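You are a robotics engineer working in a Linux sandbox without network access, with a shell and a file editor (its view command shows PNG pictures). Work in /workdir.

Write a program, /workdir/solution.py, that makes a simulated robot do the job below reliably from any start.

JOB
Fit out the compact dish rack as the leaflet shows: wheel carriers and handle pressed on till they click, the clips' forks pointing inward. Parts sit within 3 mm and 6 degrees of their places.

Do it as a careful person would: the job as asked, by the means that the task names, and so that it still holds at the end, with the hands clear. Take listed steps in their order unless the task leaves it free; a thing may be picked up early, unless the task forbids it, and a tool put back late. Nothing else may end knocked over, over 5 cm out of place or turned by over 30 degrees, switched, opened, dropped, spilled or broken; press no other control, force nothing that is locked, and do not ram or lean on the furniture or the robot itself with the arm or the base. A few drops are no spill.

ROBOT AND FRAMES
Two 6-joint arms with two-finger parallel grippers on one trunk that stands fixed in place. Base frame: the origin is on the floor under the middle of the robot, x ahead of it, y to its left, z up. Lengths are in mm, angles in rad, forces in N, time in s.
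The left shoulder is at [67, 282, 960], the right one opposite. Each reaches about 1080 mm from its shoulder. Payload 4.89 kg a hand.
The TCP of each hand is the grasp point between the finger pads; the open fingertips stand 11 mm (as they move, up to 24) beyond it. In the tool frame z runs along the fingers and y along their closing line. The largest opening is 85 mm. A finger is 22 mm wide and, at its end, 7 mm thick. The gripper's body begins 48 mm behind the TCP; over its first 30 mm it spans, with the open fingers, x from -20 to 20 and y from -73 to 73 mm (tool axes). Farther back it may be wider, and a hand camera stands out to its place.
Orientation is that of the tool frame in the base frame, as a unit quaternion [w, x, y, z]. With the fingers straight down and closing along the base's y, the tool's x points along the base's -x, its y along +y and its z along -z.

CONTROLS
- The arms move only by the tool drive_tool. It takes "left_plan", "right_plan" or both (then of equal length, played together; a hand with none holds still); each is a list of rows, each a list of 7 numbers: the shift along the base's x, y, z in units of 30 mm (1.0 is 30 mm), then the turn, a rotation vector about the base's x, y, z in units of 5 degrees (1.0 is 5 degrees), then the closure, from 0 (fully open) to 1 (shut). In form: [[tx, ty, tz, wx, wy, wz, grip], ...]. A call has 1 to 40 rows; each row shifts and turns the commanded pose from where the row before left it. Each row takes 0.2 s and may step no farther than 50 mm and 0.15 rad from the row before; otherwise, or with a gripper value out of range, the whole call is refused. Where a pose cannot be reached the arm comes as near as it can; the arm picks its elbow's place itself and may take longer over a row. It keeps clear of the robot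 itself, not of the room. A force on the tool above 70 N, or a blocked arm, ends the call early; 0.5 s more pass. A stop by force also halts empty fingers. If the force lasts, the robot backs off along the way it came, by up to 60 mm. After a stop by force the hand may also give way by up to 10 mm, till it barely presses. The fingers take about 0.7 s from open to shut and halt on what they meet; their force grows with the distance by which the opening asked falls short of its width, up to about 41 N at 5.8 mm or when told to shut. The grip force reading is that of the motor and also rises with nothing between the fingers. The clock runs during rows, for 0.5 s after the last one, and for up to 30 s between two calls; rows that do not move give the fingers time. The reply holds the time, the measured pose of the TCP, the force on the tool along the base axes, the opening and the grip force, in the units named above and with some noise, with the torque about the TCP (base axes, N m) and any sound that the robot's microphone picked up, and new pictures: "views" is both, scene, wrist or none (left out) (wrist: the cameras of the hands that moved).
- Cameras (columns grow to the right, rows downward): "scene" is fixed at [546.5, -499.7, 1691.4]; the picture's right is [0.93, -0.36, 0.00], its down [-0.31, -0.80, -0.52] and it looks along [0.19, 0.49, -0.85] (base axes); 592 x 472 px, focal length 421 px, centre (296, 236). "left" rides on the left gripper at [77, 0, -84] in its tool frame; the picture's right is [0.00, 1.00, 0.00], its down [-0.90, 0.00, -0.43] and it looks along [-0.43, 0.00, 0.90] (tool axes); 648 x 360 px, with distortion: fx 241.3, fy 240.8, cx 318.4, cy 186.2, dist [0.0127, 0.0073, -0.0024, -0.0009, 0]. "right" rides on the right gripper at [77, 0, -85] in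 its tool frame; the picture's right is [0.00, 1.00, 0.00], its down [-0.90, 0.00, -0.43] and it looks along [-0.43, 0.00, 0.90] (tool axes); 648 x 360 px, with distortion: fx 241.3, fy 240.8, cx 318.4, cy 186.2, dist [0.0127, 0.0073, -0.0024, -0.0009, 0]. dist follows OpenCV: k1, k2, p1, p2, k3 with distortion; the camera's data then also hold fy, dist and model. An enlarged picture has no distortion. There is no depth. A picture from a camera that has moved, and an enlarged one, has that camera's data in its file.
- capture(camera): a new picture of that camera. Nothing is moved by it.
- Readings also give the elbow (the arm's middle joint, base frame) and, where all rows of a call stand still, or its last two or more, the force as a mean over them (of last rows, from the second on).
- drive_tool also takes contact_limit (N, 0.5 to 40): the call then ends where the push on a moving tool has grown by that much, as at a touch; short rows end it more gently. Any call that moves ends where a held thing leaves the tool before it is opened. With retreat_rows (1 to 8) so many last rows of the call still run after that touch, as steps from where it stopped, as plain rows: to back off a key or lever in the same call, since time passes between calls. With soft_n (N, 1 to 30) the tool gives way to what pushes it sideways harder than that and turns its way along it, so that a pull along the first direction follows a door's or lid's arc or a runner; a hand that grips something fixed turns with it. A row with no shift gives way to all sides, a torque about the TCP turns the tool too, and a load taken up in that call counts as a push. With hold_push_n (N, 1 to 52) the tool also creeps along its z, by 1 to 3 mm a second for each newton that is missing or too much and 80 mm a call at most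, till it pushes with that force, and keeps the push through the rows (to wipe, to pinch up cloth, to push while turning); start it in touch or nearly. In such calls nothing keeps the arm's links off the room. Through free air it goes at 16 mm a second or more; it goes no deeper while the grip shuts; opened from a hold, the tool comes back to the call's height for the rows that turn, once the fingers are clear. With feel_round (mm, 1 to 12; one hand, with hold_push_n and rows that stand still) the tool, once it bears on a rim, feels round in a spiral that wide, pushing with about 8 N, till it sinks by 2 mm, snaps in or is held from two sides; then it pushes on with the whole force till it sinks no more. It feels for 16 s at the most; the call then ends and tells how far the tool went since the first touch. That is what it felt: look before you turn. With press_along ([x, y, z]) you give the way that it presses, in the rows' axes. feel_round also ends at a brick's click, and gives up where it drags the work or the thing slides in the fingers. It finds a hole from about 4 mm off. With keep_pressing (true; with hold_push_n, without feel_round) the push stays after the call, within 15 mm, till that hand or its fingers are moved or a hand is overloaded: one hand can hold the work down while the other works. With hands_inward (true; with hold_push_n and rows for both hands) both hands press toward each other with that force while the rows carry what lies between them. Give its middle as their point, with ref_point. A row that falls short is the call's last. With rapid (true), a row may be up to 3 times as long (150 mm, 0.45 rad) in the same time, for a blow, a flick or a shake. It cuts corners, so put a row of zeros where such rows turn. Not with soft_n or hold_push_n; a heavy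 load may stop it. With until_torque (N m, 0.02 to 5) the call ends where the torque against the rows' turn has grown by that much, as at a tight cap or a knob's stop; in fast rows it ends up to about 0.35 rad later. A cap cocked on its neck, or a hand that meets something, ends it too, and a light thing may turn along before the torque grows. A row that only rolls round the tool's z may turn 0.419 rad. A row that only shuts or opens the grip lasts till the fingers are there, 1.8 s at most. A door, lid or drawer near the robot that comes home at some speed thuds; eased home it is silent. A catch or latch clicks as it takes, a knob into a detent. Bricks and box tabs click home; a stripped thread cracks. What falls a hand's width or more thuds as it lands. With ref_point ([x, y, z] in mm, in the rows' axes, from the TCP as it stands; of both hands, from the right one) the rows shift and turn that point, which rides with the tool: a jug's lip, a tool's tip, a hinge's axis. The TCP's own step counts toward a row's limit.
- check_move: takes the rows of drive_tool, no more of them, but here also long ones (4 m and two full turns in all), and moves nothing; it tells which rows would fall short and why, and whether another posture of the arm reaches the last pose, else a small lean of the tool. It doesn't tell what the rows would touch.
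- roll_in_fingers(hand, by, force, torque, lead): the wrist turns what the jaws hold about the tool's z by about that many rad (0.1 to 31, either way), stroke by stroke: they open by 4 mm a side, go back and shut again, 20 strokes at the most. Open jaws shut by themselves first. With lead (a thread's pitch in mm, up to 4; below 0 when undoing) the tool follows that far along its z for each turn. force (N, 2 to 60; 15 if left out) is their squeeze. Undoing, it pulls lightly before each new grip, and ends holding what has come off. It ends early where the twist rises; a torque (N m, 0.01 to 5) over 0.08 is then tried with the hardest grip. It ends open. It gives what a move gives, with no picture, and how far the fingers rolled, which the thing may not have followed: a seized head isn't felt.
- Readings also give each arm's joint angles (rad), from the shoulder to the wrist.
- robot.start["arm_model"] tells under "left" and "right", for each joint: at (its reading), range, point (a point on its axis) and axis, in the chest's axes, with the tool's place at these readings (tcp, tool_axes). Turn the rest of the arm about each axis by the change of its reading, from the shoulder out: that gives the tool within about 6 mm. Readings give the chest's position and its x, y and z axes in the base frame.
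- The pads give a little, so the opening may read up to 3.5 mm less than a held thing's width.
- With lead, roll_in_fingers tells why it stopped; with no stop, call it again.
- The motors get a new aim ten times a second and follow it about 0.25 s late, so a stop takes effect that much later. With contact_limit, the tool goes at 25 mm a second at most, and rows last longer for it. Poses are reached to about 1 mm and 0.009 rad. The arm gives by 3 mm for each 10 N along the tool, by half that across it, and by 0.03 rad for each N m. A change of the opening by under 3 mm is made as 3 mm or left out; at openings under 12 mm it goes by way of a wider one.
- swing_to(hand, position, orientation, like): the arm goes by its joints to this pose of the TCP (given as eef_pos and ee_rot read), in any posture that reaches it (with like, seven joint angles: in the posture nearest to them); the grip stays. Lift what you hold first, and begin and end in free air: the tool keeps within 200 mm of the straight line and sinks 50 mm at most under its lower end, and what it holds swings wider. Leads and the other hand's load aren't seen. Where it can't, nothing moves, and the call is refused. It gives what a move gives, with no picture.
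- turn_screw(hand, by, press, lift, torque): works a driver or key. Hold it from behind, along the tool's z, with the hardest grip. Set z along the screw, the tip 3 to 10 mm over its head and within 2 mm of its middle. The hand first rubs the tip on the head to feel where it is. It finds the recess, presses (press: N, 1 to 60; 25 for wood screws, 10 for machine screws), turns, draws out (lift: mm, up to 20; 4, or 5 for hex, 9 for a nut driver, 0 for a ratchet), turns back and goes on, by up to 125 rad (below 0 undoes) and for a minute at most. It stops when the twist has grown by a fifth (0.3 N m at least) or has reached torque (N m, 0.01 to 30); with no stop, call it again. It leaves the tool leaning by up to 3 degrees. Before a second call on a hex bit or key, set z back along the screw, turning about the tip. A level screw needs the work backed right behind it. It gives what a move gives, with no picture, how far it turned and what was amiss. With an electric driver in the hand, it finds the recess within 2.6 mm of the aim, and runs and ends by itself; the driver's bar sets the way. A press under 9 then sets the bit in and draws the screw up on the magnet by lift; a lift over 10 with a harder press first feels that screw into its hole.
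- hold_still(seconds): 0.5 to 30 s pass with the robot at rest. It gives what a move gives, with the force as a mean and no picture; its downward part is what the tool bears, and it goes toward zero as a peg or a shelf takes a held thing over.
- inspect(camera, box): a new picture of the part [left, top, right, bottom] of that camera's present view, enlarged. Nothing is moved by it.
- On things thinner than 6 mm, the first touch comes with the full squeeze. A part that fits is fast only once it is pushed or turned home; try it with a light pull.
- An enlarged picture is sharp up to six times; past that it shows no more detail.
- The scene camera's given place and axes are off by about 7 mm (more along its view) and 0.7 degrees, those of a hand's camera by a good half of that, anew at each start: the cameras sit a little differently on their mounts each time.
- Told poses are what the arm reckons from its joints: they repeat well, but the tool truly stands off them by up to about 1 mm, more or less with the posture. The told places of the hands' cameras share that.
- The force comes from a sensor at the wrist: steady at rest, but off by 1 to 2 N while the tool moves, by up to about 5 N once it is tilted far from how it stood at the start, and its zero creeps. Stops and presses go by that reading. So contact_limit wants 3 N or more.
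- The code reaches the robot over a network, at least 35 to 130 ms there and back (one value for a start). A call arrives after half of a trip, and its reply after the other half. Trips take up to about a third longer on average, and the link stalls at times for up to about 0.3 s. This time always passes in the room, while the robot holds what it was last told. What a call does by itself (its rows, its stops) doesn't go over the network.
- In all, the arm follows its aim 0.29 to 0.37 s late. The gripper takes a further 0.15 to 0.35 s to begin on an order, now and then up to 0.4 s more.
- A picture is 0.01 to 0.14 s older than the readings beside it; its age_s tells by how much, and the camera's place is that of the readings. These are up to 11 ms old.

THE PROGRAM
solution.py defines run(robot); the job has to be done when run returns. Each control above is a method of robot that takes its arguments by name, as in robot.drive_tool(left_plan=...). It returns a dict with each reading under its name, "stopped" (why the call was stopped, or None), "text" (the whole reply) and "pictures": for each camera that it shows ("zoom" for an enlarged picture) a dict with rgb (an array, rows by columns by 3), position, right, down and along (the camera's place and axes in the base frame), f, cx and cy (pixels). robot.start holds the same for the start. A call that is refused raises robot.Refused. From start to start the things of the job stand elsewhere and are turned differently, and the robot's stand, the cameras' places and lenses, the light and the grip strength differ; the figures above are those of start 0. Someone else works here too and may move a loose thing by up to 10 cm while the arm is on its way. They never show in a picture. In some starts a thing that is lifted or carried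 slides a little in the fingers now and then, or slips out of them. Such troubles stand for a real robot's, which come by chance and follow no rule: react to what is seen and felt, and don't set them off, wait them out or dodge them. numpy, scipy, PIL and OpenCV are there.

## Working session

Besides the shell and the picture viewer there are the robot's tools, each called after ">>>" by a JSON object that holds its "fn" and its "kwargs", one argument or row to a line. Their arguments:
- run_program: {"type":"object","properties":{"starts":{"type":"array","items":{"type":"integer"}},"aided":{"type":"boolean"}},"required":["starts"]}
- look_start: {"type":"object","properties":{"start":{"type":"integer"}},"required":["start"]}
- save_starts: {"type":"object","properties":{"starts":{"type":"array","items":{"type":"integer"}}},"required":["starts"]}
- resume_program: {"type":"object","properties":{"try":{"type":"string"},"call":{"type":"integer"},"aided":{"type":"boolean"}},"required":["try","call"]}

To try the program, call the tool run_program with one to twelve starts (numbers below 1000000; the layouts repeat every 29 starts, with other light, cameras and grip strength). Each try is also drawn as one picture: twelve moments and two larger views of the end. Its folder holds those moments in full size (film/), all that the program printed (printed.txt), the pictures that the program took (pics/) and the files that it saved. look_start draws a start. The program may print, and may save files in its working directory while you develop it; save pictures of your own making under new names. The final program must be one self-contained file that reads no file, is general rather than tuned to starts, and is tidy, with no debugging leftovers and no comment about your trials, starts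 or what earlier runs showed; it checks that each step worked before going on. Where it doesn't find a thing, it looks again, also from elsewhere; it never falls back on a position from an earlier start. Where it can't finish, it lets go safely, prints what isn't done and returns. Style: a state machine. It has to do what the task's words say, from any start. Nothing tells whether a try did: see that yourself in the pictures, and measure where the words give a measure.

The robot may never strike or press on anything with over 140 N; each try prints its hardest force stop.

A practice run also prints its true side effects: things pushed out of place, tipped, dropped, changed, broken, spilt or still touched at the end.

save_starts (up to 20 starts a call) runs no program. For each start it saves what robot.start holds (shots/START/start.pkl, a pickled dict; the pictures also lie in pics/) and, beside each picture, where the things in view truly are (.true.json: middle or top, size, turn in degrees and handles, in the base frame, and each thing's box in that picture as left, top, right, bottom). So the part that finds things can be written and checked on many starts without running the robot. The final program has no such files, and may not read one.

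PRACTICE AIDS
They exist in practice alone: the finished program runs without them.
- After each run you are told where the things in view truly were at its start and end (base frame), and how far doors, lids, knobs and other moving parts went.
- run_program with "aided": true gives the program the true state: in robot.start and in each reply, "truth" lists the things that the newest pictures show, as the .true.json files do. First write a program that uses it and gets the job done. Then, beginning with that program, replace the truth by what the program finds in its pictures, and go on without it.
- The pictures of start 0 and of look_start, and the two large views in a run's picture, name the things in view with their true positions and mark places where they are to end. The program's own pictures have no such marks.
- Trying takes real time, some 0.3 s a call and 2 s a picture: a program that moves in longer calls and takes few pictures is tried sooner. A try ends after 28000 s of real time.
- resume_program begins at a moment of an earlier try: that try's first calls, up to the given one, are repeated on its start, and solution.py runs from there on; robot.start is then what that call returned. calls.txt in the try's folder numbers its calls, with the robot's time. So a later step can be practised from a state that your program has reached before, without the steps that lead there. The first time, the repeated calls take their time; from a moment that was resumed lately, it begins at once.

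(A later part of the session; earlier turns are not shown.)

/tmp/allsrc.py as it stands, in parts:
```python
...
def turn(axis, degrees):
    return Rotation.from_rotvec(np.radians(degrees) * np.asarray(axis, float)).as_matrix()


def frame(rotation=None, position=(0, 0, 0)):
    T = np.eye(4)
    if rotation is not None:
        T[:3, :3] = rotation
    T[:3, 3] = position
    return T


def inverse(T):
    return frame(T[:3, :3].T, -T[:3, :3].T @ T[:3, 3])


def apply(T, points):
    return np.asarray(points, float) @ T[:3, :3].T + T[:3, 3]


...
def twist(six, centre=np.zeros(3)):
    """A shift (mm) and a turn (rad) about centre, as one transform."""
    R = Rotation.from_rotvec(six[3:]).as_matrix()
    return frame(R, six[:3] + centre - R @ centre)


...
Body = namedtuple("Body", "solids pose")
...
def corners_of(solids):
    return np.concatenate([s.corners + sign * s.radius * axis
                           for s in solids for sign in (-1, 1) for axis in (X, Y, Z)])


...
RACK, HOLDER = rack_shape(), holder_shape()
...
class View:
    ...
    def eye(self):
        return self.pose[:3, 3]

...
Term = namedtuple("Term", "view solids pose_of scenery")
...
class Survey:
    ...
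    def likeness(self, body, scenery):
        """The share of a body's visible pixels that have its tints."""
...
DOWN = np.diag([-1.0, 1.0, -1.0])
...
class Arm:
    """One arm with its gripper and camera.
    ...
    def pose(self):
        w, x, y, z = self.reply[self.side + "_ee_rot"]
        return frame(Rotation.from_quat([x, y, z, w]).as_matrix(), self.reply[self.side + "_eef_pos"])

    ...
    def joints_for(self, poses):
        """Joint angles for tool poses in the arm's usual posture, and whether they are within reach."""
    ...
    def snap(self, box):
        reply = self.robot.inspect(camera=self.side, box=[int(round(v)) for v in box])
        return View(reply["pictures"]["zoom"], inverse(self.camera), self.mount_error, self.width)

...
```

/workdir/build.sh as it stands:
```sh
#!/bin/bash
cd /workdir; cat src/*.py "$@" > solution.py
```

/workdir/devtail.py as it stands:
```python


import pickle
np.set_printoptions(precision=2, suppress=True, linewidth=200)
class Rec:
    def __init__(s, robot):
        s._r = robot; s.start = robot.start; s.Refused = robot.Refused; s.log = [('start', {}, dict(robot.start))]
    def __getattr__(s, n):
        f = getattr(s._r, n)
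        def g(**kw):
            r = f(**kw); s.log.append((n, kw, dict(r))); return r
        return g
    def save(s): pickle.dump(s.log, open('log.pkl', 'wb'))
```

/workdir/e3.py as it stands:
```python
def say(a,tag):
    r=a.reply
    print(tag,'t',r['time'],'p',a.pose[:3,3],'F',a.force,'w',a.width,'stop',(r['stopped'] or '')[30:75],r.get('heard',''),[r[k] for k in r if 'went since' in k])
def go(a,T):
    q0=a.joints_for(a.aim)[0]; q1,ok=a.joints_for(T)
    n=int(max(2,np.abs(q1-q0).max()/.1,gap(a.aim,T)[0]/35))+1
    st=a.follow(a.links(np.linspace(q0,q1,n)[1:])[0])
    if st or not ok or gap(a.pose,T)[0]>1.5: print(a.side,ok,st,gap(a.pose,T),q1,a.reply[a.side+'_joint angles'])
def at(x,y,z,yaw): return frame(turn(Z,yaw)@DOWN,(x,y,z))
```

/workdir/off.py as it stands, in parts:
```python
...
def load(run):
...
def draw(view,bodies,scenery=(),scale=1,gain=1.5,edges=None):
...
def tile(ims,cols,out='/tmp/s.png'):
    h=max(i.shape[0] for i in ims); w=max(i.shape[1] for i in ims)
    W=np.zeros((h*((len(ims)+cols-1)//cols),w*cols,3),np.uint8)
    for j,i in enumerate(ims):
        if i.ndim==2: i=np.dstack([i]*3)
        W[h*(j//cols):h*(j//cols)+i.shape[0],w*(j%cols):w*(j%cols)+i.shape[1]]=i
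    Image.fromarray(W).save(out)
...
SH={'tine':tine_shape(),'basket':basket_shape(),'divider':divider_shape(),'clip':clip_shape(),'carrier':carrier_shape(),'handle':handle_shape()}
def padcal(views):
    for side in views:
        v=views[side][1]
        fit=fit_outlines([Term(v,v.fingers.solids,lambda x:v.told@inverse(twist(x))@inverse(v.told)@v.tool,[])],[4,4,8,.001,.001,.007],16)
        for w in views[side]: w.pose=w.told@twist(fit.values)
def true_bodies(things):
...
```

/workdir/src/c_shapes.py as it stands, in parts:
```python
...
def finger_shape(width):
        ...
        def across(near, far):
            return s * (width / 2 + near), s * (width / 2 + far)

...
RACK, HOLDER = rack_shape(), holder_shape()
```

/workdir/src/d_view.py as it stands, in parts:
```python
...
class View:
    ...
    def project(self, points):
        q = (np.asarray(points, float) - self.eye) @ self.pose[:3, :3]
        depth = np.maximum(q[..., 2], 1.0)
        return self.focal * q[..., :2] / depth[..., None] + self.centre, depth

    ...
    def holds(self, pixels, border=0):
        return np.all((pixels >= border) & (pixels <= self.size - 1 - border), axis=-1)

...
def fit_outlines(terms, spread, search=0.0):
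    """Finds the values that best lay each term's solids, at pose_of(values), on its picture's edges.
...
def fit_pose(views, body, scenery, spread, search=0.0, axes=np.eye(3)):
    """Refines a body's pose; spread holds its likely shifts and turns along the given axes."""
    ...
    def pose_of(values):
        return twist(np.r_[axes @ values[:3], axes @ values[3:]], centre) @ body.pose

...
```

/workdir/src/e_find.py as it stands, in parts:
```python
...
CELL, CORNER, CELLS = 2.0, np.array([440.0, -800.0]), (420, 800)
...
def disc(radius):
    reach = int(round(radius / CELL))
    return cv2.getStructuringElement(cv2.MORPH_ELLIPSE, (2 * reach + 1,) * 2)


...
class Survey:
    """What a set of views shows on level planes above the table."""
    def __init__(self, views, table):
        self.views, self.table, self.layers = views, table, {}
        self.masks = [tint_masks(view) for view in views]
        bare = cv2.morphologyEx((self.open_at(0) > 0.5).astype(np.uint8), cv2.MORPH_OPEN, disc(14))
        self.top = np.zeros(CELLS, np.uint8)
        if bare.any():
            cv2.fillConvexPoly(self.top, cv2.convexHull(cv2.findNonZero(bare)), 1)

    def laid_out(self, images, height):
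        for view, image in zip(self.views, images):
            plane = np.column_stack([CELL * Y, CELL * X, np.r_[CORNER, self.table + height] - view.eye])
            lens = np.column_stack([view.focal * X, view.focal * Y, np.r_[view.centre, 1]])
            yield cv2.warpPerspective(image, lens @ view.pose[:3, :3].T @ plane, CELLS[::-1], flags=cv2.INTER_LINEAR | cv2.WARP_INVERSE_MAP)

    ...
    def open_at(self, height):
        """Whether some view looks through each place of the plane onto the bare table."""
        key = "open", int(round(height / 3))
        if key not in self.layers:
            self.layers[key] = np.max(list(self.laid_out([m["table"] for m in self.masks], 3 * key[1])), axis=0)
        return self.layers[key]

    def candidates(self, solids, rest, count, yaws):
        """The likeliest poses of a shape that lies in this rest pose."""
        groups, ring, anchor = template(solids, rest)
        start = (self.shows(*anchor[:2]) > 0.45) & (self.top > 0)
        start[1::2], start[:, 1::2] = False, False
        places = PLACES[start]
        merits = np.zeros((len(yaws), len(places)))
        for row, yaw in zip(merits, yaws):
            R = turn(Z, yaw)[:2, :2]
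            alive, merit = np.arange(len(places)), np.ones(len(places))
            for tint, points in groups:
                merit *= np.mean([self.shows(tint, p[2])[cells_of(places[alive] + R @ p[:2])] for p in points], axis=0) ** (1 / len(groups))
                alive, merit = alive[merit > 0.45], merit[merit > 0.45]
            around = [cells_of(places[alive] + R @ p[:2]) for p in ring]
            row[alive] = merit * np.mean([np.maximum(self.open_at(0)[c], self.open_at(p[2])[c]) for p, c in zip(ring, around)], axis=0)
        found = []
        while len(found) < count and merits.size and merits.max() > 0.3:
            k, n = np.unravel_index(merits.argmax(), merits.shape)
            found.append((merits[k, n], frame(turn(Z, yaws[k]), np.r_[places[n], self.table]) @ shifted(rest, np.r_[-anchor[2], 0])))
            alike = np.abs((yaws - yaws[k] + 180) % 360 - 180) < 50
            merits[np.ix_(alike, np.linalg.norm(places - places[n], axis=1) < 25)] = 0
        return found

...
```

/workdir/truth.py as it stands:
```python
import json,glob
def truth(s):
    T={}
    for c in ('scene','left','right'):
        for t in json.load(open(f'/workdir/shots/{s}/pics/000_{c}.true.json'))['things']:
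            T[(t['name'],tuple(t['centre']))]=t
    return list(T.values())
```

View /tmp/s.png

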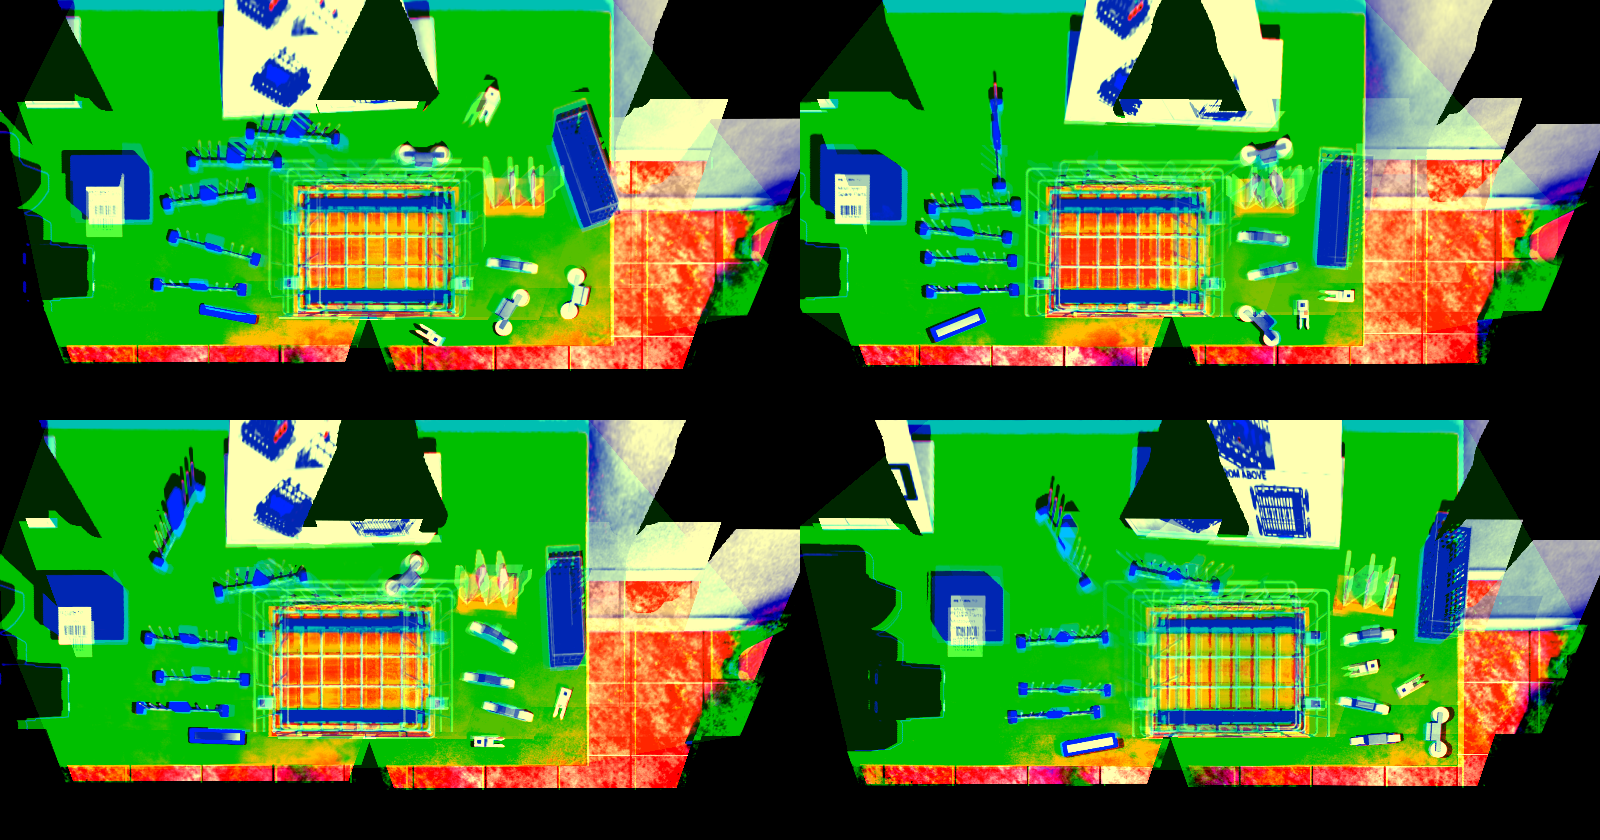

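```bash
cd /workdir && python3 - <<'EOF'
s=open('/workdir/src/e_find.py').read()
i=s.index("        bare = cv2.morph"); j=s.index("    def laid_out")
s=s[:i]+'''        patches, _ = ndimage.label(cv2.morphologyEx((self.open_at(0) > 0.5).astype(np.uint8), cv2.MORPH_OPEN, disc(8)))
        areas = np.bincount(patches.ravel(), weights=patches.ravel() > 0)
        self.top = np.zeros(CELLS, np.uint8)
        if areas.any():
            bare = (areas > 0.15 * areas.max())[patches].astype(np.uint8)
            cv2.fillConvexPoly(self.top, cv2.convexHull(cv2.findNonZero(bare)), 1)

'''+s[j:]
s=s.replace("np.mean([np.maximum(self.open_at(0)[c], self.open_at(p[2])[c]) for p, c in zip(ring, around)], axis=0)","np.mean([np.maximum(floor[c], self.open_at(p[2])[c]) for p, c in zip(ring, around)], axis=0)")
s=s.replace("        merits = np.zeros((len(yaws), len(places)))\n","        merits = np.zeros((len(yaws), len(places)))\n        floor = np.maximum(self.open_at(0), 1 - self.top)\n")
open('/workdir/src/e_find.py','w').write(s)
EOF
cat >> off.py <<'EOF'
def rackcal(vs,rack,pad=1):
    def camera_off(v,pose_of): 
        P=v.pose.copy()
        return lambda x: P@inverse(twist(x[:6]))@inverse(P)@pose_of(x)
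    c=rack[:3,3]+(0,0,50)
    rp=lambda x: twist(x[6:],c)@rack
    terms=[Term(v,RACK,camera_off(v,rp),[v.fingers]) for v in vs]
    v=vs[pad]; terms+=[Term(v,v.fingers.solids,camera_off(v,lambda x,T=v.tool:T),[])]*3
    fit=fit_outlines(terms,[2,2,3,.008,.008,.006,3,3,2,.002,.002,.01],0)
    for v in vs: v.pose=v.pose@twist(fit.values[:6])
    return rp(fit.values),fit
def calib(views):
    padcal(views); racks={}
    S=Survey([v for side in views for i,v in enumerate(views[side]) if i<4],740)
    cands=S.candidates(RACK,np.eye(4),1,np.arange(0,360,3.))
    T=cands[0][1]
    for side,vs in views.items():
        fits=[fit_pose(vs[3:],Body(RACK,P),[],[4,4,1.5,.001,.001,.02],12) for P in (T,T@frame(turn(Z,180)))]
        P,f=max(fits,key=lambda f:f[1].support)
        for _ in range(3): P,g=rackcal(vs,P)
        racks[side]=P,[round(x[1].support,2) for x in fits],g
    return racks
EOF
cat > t4.py <<'EOF'
from off import *
ims=[]
for s in range(10):
    log,arms,views=load(f'008_start{s}'); t0=time.time()
    racks=calib(views)
    for side,(P,sup,g) in racks.items():
        v=views[side][0]; E=inverse(v.told)@v.pose
        print(s,side,P[:3,3],np.degrees(Rotation.from_matrix(P[:3,:3]).as_rotvec()),sup,round(g.support,2),g.count,'E',E[:3,3],np.degrees(Rotation.from_matrix(E[:3,:3]).as_rotvec()),round(time.time()-t0,1))
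        if s in(5,7): ims.append(draw(views[side][3],[Body(RACK,P)],edges=1,scale=1.25))
    pickle.dump(({k:[v.pose for v in vs] for k,vs in views.items()},{k:r[0] for k,r in racks.items()}),open(f'/tmp/cal{s}.pkl','wb'))
tile(ims,2)
EOF
python3 t4.py
```

```text
0 left [774.21  44.01 741.62] [-0.08  0.15 -0.14] [0.58, 0.61] 0.75 10608 E [ 1.13  1.98 11.6 ] [ 0.14 -0.45 -0.04] 5.0
0 right [774.66  46.37 742.49] [ 0.43 -0.05  0.2 ] [0.73, 0.77] 0.82 10723 E [ -3.79  -0.24 -10.12] [ 0.01  0.24 -0.03] 5.0
1 left [823.99  -5.45 740.91] [-0.04  0.32 -0.06] [0.59, 0.57] 0.76 8781 E [-5.42 -2.62  0.33] [-0.47  0.22  0.62] 4.6
1 right [825.92  -5.53 741.6 ] [ 0.24 -0.01  0.14] [0.61, 0.57] 0.84 10872 E [-0.83 -1.63  2.02] [-0.44  0.03  0.24] 4.6
2 left [775.34  43.33 742.17] [-0.08  0.1  -0.1 ] [0.58, 0.6] 0.75 10471 E [-4.13  1.72 -4.83] [-0.09 -0.35 -0.12] 5.2
2 right [774.84  44.03 740.89] [0.24 0.05 0.06] [0.69, 0.7] 0.85 10721 E [-5.09  2.25  0.14] [-0.31 -0.24  0.37] 5.2
3 left [774.82 144.23 741.86] [0.03 0.22 0.02] [0.76, 0.73] 0.79 11146 E [1.7  1.01 0.04] [-0.03  0.39 -0.29] 4.9
3 right [775.17 144.21 740.57] [ 0.12 -0.12  0.14] [0.82, 0.78] 0.86 8096 E [0.35 3.55 1.37] [-0.16  0.22 -0.36] 4.9
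4 left [775.11  45.6  740.85] [-0.03  0.21 -0.01] [0.52, 0.5] 0.75 10365 E [-0.86  1.35  0.17] [-0.17  0.76  0.17] 5.4
4 right [774.89  42.65 739.96] [0.12 0.11 0.04] [0.69, 0.67] 0.83 10688 E [ -1.84  -2.24 -10.51] [-0.12 -0.36  0.12] 5.4
5 left [774.6   94.45 742.3 ] [-0.15  0.19 -0.06] [0.66, 0.62] 0.78 11296 E [-4.63  7.57  9.88] [ 0.22 -0.45  0.02] 5.3
5 right [773.02  96.1  740.13] [0.32 0.24 0.09] [0.69, 0.66] 0.84 9662 E [ 1.57 -0.18 -4.48] [0.35 0.22 0.13] 5.3
6 left [775.26  45.6  741.29] [-0.18  0.31 -0.08] [0.62, 0.64] 0.78 10297 E [ 1.67  0.77 -1.14] [0.09 0.33 0.43] 5.4
6 right [774.82  44.31 741.1 ] [ 0.28 -0.07  0.18] [0.62, 0.64] 0.83 10624 E [0.9  2.34 2.82] [-0.07 -0.49 -0.12] 5.4
7 left [774.81  -3.28 742.23] [-0.05  0.39  0.08] [0.73, 0.7] 0.75 9339 E [-4.44 -2.39 -6.92] [-0.26  0.13 -0.32] 5.5
7 right [775.52  -6.38 741.02] [0.2  0.05 0.06] [0.68, 0.66] 0.81 11456 E [-3.74 -2.79  3.58] [ 0.07 -0.47  0.23] 5.6
8 left [773.31 -56.74 741.81] [-0.52  0.22 -0.29] [0.7, 0.71] 0.76 7463 E [2.01 3.21 1.95] [-0.02  0.28  0.01] 4.7
8 right [773.8  -54.19 741.43] [0.23 0.28 0.13] [0.75, 0.8] 0.87 11469 E [ 0.47  2.88 -1.91] [ 0.07  0.12 -0.18] 4.7
9 left [774.88 -56.32 741.66] [-0.46  0.16 -0.21] [0.67, 0.7] 0.76 7714 E [-0.05  0.65 -1.81] [-0.22 -0.26  0.13] 4.8
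9 right [773.17 -56.46 741.86] [ 0.01  0.25 -0.  ] [0.65, 0.69] 0.85 11462 E [ 3.94  1.29 -7.65] [-0.15 -0.28 -0.26] 4.8
```

View /tmp/s.png

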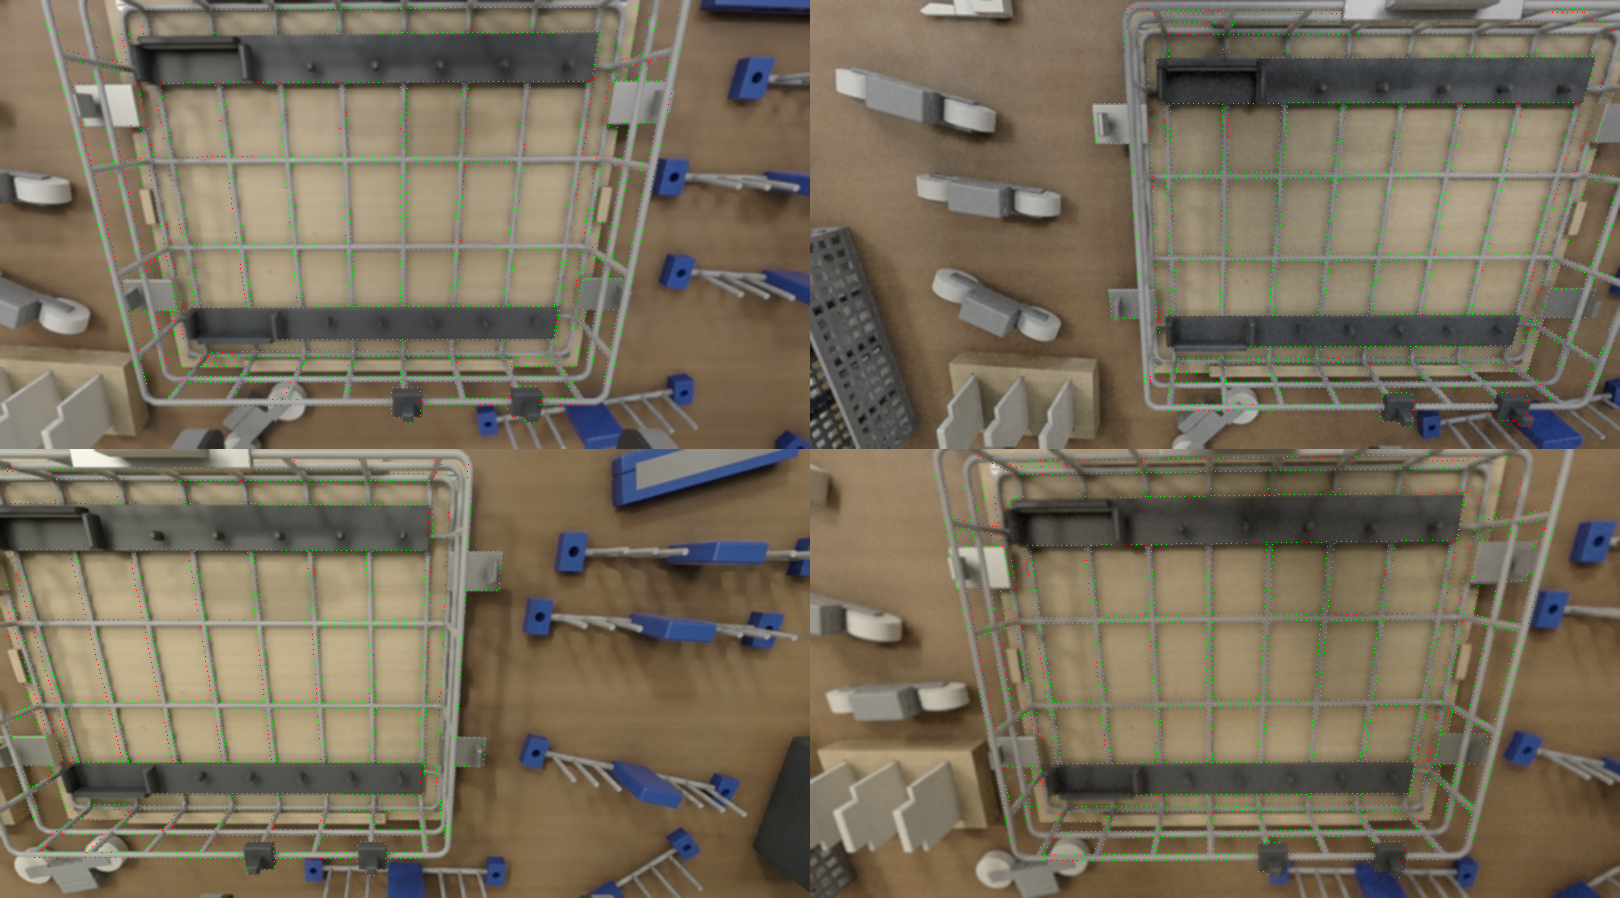

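```bash
cd /workdir && cat >> off.py <<'EOF'
def loadcal(s):
    log,arms,views=load(f'008_start{s}')
    poses,racks=pickle.load(open(f'/tmp/cal{s}.pkl','rb'))
    for k in views:
        for v,p in zip(views[k],poses[k]): v.pose=p
    return log,arms,views,racks
EOF
cat > t5.py <<'EOF'
from off import *
for s in (0,4,8):
    log,arms,views,racks=loadcal(s)
    for side in views:
        P=racks[side]; R=frame(None,(round((P[0,3]-25)/50)*50+25,round((P[1,3]-45)/50)*50+45,740))
        for i,v in enumerate(views[side]):
            if i<3: continue
            f0=v.focal; best=[]
            for k in (.99,.995,1,1.005,1.01):
                v.focal=f0*k
                Q=P
                for _ in range(2): Q,f=fit_pose([v],Body(RACK,Q),[],[4,4,4,.02,.02,.02],0)
                best.append((round(f.support,3),Q))
            v.focal=f0; Q=best[2][1]
            cam=R@inverse(Q)@v.pose; E=inverse(v.told)@cam
            print(s,side,i,'E',E[:3,3],np.degrees(Rotation.from_matrix(E[:3,:3]).as_rotvec()),'rack',Q[:3,3]-R[:3,3],np.degrees(Rotation.from_matrix(Q[:3,:3]).as_rotvec()),[b[0] for b in best])
EOF
python3 t5.py
```

```text
0 left 3 E [ 0.34  2.45 13.12] [ 0.23 -0.18 -0.11] rack [-0.72 -0.85  1.53] [-0.22 -0.09 -0.18] [0.809, 0.813, 0.814, 0.812, 0.815]
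0 left 4 E [ 1.23 -0.01 11.72] [-0.08 -0.36 -0.17] rack [-0.55 -0.53  0.37] [ 0.21  0.08 -0.16] [0.763, 0.765, 0.758, 0.746, 0.751]
0 left 5 E [ 2.47  1.95 13.7 ] [ 0.09 -0.66 -0.2 ] rack [-0.82 -0.93  1.56] [ 0.11  0.24 -0.06] [0.869, 0.862, 0.861, 0.852, 0.836]
0 right 3 E [-2.77  1.04 -6.89] [ 0.33 -0.08 -0.07] rack [-0.43  1.22  3.12] [ 0.31 -0.32  0.1 ] [0.88, 0.863, 0.846, 0.838, 0.838]
0 right 4 E [-2.32 -2.62 -9.14] [-0.16 -0.06  0.07] rack [-0.45  0.79  1.36] [-0.11  0.26  0.22] [0.86, 0.845, 0.83, 0.82, 0.823]
0 right 5 E [-4.59 -0.22 -7.25] [0.02 0.27 0.09] rack [-0.33  1.37  2.51] [-0.05  0.06  0.09] [0.83, 0.818, 0.805, 0.799, 0.804]
4 left 3 E [-3.46  1.93  0.66] [-0.01  0.98  0.22] rack [0.3  1.04 0.62] [-0.22 -0.16 -0.05] [0.805, 0.806, 0.811, 0.812, 0.808]
4 left 4 E [-3.84  3.96  2.07] [0.23 1.18 0.28] rack [-0.15  0.51  1.53] [-0.5   0.3  -0.09] [0.738, 0.739, 0.736, 0.763, 0.747]
4 left 5 E [2.04 0.01 1.55] [-0.25  0.31  0.06] rack [-0.06  0.26  1.23] [0.2  0.42 0.09] [0.883, 0.878, 0.868, 0.863, 0.853]
4 right 3 E [  1.63  -2.59 -10.55] [-0.16 -0.52  0.09] rack [-0.05 -2.34  0.23] [0.15 0.05 0.04] [0.859, 0.856, 0.872, 0.875, 0.867]
4 right 4 E [-1.61  0.33 -9.83] [-0.1  -0.31  0.13] rack [-0.07 -2.55 -0.43] [ 0.01 -0.05 -0.01] [0.853, 0.846, 0.843, 0.834, 0.829]
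4 right 5 E [ -4.26  -2.32 -10.46] [0.17 0.2  0.28] rack [-0.14 -2.5   0.27] [-0.56  0.31 -0.1 ] [0.827, 0.813, 0.811, 0.805, 0.799]
8 left 3 E [-1.55  1.09  0.98] [-0.46  1.12  0.01] rack [-1.72 -2.02  1.84] [-0.76  0.44 -0.36] [0.775, 0.765, 0.772, 0.772, 0.769]
8 left 4 E [-2.77  5.5   2.66] [0.61 1.18 0.12] rack [-1.56 -2.17  2.51] [-0.83  0.67 -0.29] [0.705, 0.719, 0.734, 0.745, 0.717]
8 left 5 E [2.63 1.7  3.79] [-0.44  0.18 -0.16] rack [-1.56 -1.71  1.63] [-0.25  0.37 -0.11] [0.818, 0.834, 0.85, 0.859, 0.873]
8 right 3 E [-1.33  1.94 -0.35] [-0.14  0.24 -0.18] rack [-1.31  0.98  1.65] [-0.11  0.21 -0.05] [0.832, 0.831, 0.842, 0.839, 0.838]
8 right 4 E [ 1.37  0.47 -1.95] [-0.08 -0.19 -0.28] rack [-0.86  1.47  0.58] [-0.07  0.34  0.05] [0.846, 0.853, 0.856, 0.866, 0.891]
8 right 5 E [-2.67  3.85  0.67] [0.22 0.71 0.12] rack [-1.44  0.27  2.55] [-0.5   0.46  0.02] [0.799, 0.797, 0.806, 0.803, 0.811]
```

```bash
cd /workdir
python3 - <<'EOF'
s=open('/workdir/src/c_shapes.py').read()
s=s.replace("return s * (width / 2 + near), s * (width / 2 + far)","return s * (width / 2 - 0.4 + near), s * (width / 2 - 0.4 + far)")
open('/workdir/src/c_shapes.py','w').write(s)
EOF
cat > t6.py <<'EOF'
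from off import *
def rest(k,R):
    return frame(R,(0,0,-(corners_of(SH[k])@R.T)[:,2].min()))
SH['holder']=HOLDER
I=np.eye(3)
RESTS={'carrier':[I,turn(Y,90),turn(Y,180)],'tine':[I,turn(Y,96.8)],'basket':[I,turn(Y,90)],'divider':[turn(Y,88.8)],'clip':[I,turn(Y,180),turn(Y,90),turn(Y,-90)],'handle':[I,turn(Y,90),turn(Y,180),turn(X,90)],'holder':[I]}
N={'carrier':4,'tine':5,'basket':1,'divider':1,'clip':2,'handle':1,'holder':1}
for s in map(int,sys.argv[1:]):
    log,arms,views,racks=loadcal(s); t0=time.time()
    S=Survey([v for side in views for i,v in enumerate(views[side]) if i<4],740.5)
    rack=Body(RACK,racks['left'])
    TB=true_bodies(truth(s)); out=[]
    for k in RESTS:
        for ri,R in enumerate(RESTS[k]):
            for m,T in S.candidates(SH[k],rest(k,R),N[k]+1,np.arange(0,360,6.)):
                if m<.45: continue
                c=apply(T,corners_of(SH[k])); mid=(c.min(0)+c.max(0))/2
                vs=[v for v in S.views if v.holds(v.project(mid)[0])]
                P,f=fit_pose(vs,Body(SH[k],T),[rack],[3,3,.7,.003,.003,.07],9)
                lk=S.likeness(Body(SH[k],P),[rack])
                c=corners_of(SH[k]); mid=apply(P,(c.min(0)+c.max(0))/2)
                d=[(np.linalg.norm(apply(b.pose,(c.min(0)+c.max(0))/2)-mid),ly,b) for kk,ly,b in TB if kk==k] or [(0,0,Body(0,P))]
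                d=min(d,key=lambda x:x[0])
                ang=np.degrees(np.arccos(min(1,abs(d[2].pose[:3,1]@P[:3,1]))))
                good=d[0]<6 and ri==d[1] and ang<10
                out.append((m*f.support*lk,'%s%s r%d m%.2f s%.2f l%.2f n%d %s d%.1f a%.1f'%('*' if good else ' ',k,ri,m,f.support,lk,f.count,mid[:2].round(),d[0],ang)))
    print('start',s,round(time.time()-t0,1))
    for sc,l in sorted(out,reverse=True):
        if sc>.25 or l[0]=='*': print('  %.2f'%sc,l)
EOF
python3 t4.py | cut -c1-60 | awk '{printf "%s ", $5} END {print ""}'; python3 t6.py 0 3
```

```text
741. 741.56] 740.14] 740.95] 741.33] 740.32] 741.12] 740.04] 739.95] 739.25] 741.74] 739.51] 740.37] 740.57] 742.5 740.46] 741.22] 740.78] 739.64] 742.38] 
start 0 13.4
  0.87 *handle r0 m0.95 s1.00 l0.92 n67 [649. 341.] d1.0 a0.3
  0.87 *handle r0 m0.95 s1.00 l0.92 n67 [649. 341.] d0.8 a0.3
  0.85 *tine r0 m1.00 s0.97 l0.89 n562 [882. 377.] d0.9 a0.3
  0.85  handle r2 m0.95 s1.00 l0.90 n66 [649. 341.] d1.0 a0.3
  0.85 *tine r0 m0.99 s0.97 l0.89 n562 [882. 377.] d0.8 a0.3
  0.83  handle r2 m0.95 s1.00 l0.87 n66 [649. 341.] d0.8 a0.3
  0.77 *carrier r1 m1.00 s0.84 l0.92 n236 [ 658. -218.] d1.7 a0.7
  0.76 *carrier r1 m0.99 s0.84 l0.92 n171 [ 691. -353.] d1.6 a0.3
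  0.74 *tine r0 m0.89 s0.93 l0.89 n493 [782. 367.] d0.7 a0.3
  0.74 *tine r0 m0.93 s0.91 l0.87 n230 [704. 397.] d1.1 a0.2
  0.73 *basket r0 m0.85 s0.90 l0.95 n506 [ 921. -362.] d2.0 a0.1
  0.70 *basket r0 m0.82 s0.90 l0.95 n507 [ 921. -362.] d2.0 a0.1
  0.68 *tine r0 m0.92 s0.84 l0.88 n552 [954. 326.] d1.0 a0.4
  0.66 *tine r0 m0.89 s0.85 l0.88 n552 [954. 326.] d1.0 a0.4
  0.66 *carrier r0 m0.86 s0.84 l0.91 n320 [ 748. -224.] d2.3 a0.5
  0.65 *carrier r0 m0.83 s0.85 l0.91 n320 [ 748. -224.] d2.4 a0.5
  0.61 *clip r0 m0.97 s0.78 l0.80 n75 [1075. -174.] d2.7 a0.1
  0.52 *carrier r1 m0.88 s0.72 l0.82 n283 [966. -48.] d1.7 a0.4
  0.41  clip r1 m0.93 s0.56 l0.78 n58 [1073. -177.] d1.6 a8.9
  0.19 *holder r0 m0.98 s0.20 l0.96 n109 [ 594. -420.] d0.0 a0.0
  0.00 *holder r0 m0.99 s0.00 l0.98 n106 [ 608. -449.] d0.0 a0.0
start 3 14.1
  0.86 *tine r0 m0.97 s0.96 l0.93 n389 [812. 470.] d0.4 a0.1
  0.84 *tine r0 m0.94 s0.96 l0.93 n390 [812. 470.] d0.4 a0.1
  0.83 *tine r0 m0.95 s0.95 l0.92 n389 [759. 460.] d0.4 a0.0
  0.82 *tine r0 m0.95 s0.94 l0.91 n407 [865. 453.] d0.2 a0.1
  0.82 *tine r0 m0.94 s0.95 l0.92 n388 [759. 460.] d0.5 a0.0
  0.81 *tine r0 m0.95 s0.94 l0.91 n489 [865. 453.] d0.3 a0.1
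  0.75 *carrier r1 m0.97 s0.85 l0.90 n296 [ 976. -134.] d1.0 a0.2
  0.74 *clip r0 m0.83 s0.97 l0.92 n129 [ 690. -278.] d1.0 a1.0
  0.70 *carrier r1 m0.92 s0.90 l0.85 n111 [ 632. -123.] d0.6 a0.2
  0.68 *basket r0 m0.82 s0.87 l0.95 n943 [ 843. -268.] d1.0 a0.4
  0.67 *basket r0 m0.81 s0.86 l0.95 n942 [ 843. -268.] d0.9 a0.4
  0.62 *carrier r0 m0.79 s0.90 l0.87 n399 [ 738. -146.] d0.9 a0.1
  0.60 *carrier r0 m0.79 s0.90 l0.85 n411 [ 803. -126.] d0.7 a0.5
  0.60 *carrier r0 m0.76 s0.90 l0.87 n399 [ 738. -146.] d0.9 a0.1
  0.59 *carrier r0 m0.76 s0.90 l0.86 n409 [ 803. -126.] d0.7 a0.5
  0.57 *handle r1 m0.91 s0.74 l0.84 n132 [628. 484.] d1.1 a0.5
  0.47  clip r1 m0.85 s0.65 l0.86 n129 [ 689. -278.] d0.4 a3.8
  0.46 *handle r1 m0.92 s0.58 l0.86 n132 [628. 485.] d1.4 a0.6
  0.38  clip r1 m0.81 s0.62 l0.75 n117 [ 690. -281.] d3.5 a0.3
  0.34 *clip r0 m0.78 s0.56 l0.77 n123 [ 690. -282.] d4.0 a0.8
  0.03 *holder r0 m0.97 s0.03 l0.95 n101 [ 595. -357.] d0.0 a0.0
  0.00 *holder r0 m0.95 s0.00 l0.92 n113 [595. 222.] d0.0 a0.0
```

```bash
cd /workdir && cat > e2.py <<'EOF'
def run(robot):
    robot=Rec(robot)
    arms=[Arm(robot,s) for s in ('left','right')]
    park=lambda a: go(a,frame(turn(Z,-25*a.inward)@DOWN,(430,-560*a.inward,1080)))
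    park(arms[1])
    for a in arms:
        s=-a.inward
        for x,y,z,yaw,tilt in ((680,340,1090,0,0),(930,350,1090,-90,15),(900,70,1090,0,12),(690,60,1060,0,0),(770,60,1040,80,0)):
            go(a,frame(turn(Y,-tilt)@turn(Z,yaw*s)@DOWN,(x,40+y*s,z)))
            a.snap([81,0,567,270])
            if y==340: a.snap([130,144,518,360])
        park(a)
    robot.save()
EOF
./build.sh devtail.py e3.py e2.py; python3 - <<'EOF'
import sys; sys.path.insert(0,'/workdir')
from off import *
log,arms,views=load('008_start0')
for a in arms.values():
    s=-a.inward
    for x,y,z,yaw,tilt in ((680,340,1090,0,0),(930,350,1090,-90,15),(900,70,1090,0,12),(690,60,1060,0,0),(770,60,1040,80,0)):
        T=frame(turn(Y,-tilt)@turn(Z,yaw*s)@DOWN,(x,40+y*s,z)); print(a.side,*a.joints_for(T),(T@a.camera)[:3,3],(T@a.camera)[:3,2])
EOF
```

```text
left [ 0.15  0.28  1.39  0.    0.   -0.15] True [ 602.8  379.5 1174.1] [ 0.43  0.   -0.9 ]
left [ 0.13  0.82  0.63  0.26 -0.03 -1.7 ] True [ 907.75  467.2  1171.1 ] [ 0.23 -0.43 -0.87]
left [-0.22  1.11  0.05  0.2   0.04  0.21] False [ 807.    109.5  1156.21] [ 0.61  0.   -0.79]
left [-0.28  0.5   1.15  0.    0.    0.28] True [ 612.8   99.5 1144.1] [ 0.43  0.   -0.9 ]
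left [-0.25  0.7   0.87  0.    0.    1.65] True [ 757.09   23.89 1124.1 ] [ 0.07  0.42 -0.9 ]
right [-0.02  0.3   1.36  0.    0.    0.02] True [ 602.97 -299.09 1173.55] [ 0.43  0.   -0.9 ]
right [-0.03  0.85  0.57  0.26  0.01  1.6 ] True [ 907.49 -387.03 1170.47] [ 0.23  0.43 -0.87]
right [ 0.31  1.15  0.    0.2  -0.06 -0.3 ] False [ 807.28  -29.09 1155.71] [ 0.61  0.   -0.79]
right [ 0.39  0.61  0.98  0.    0.   -0.39] True [ 612.97  -19.09 1143.55] [ 0.43  0.   -0.9 ]
right [ 0.35  0.83  0.65  0.    0.   -1.74] True [ 757.52   56.02 1123.55] [ 0.07 -0.42 -0.9 ]
```

```bash
cd /workdir && sed -i 's/(900,70,1090,0,12)/(880,100,1075,0,12)/' e2.py && ./build.sh devtail.py e3.py e2.py && rm -rf runs/002_start1 runs/003_start0 runs/004_start0 && df -h . | tail -1
```

```text
/dev/vda        252G  1.8G   80G   3% /
```

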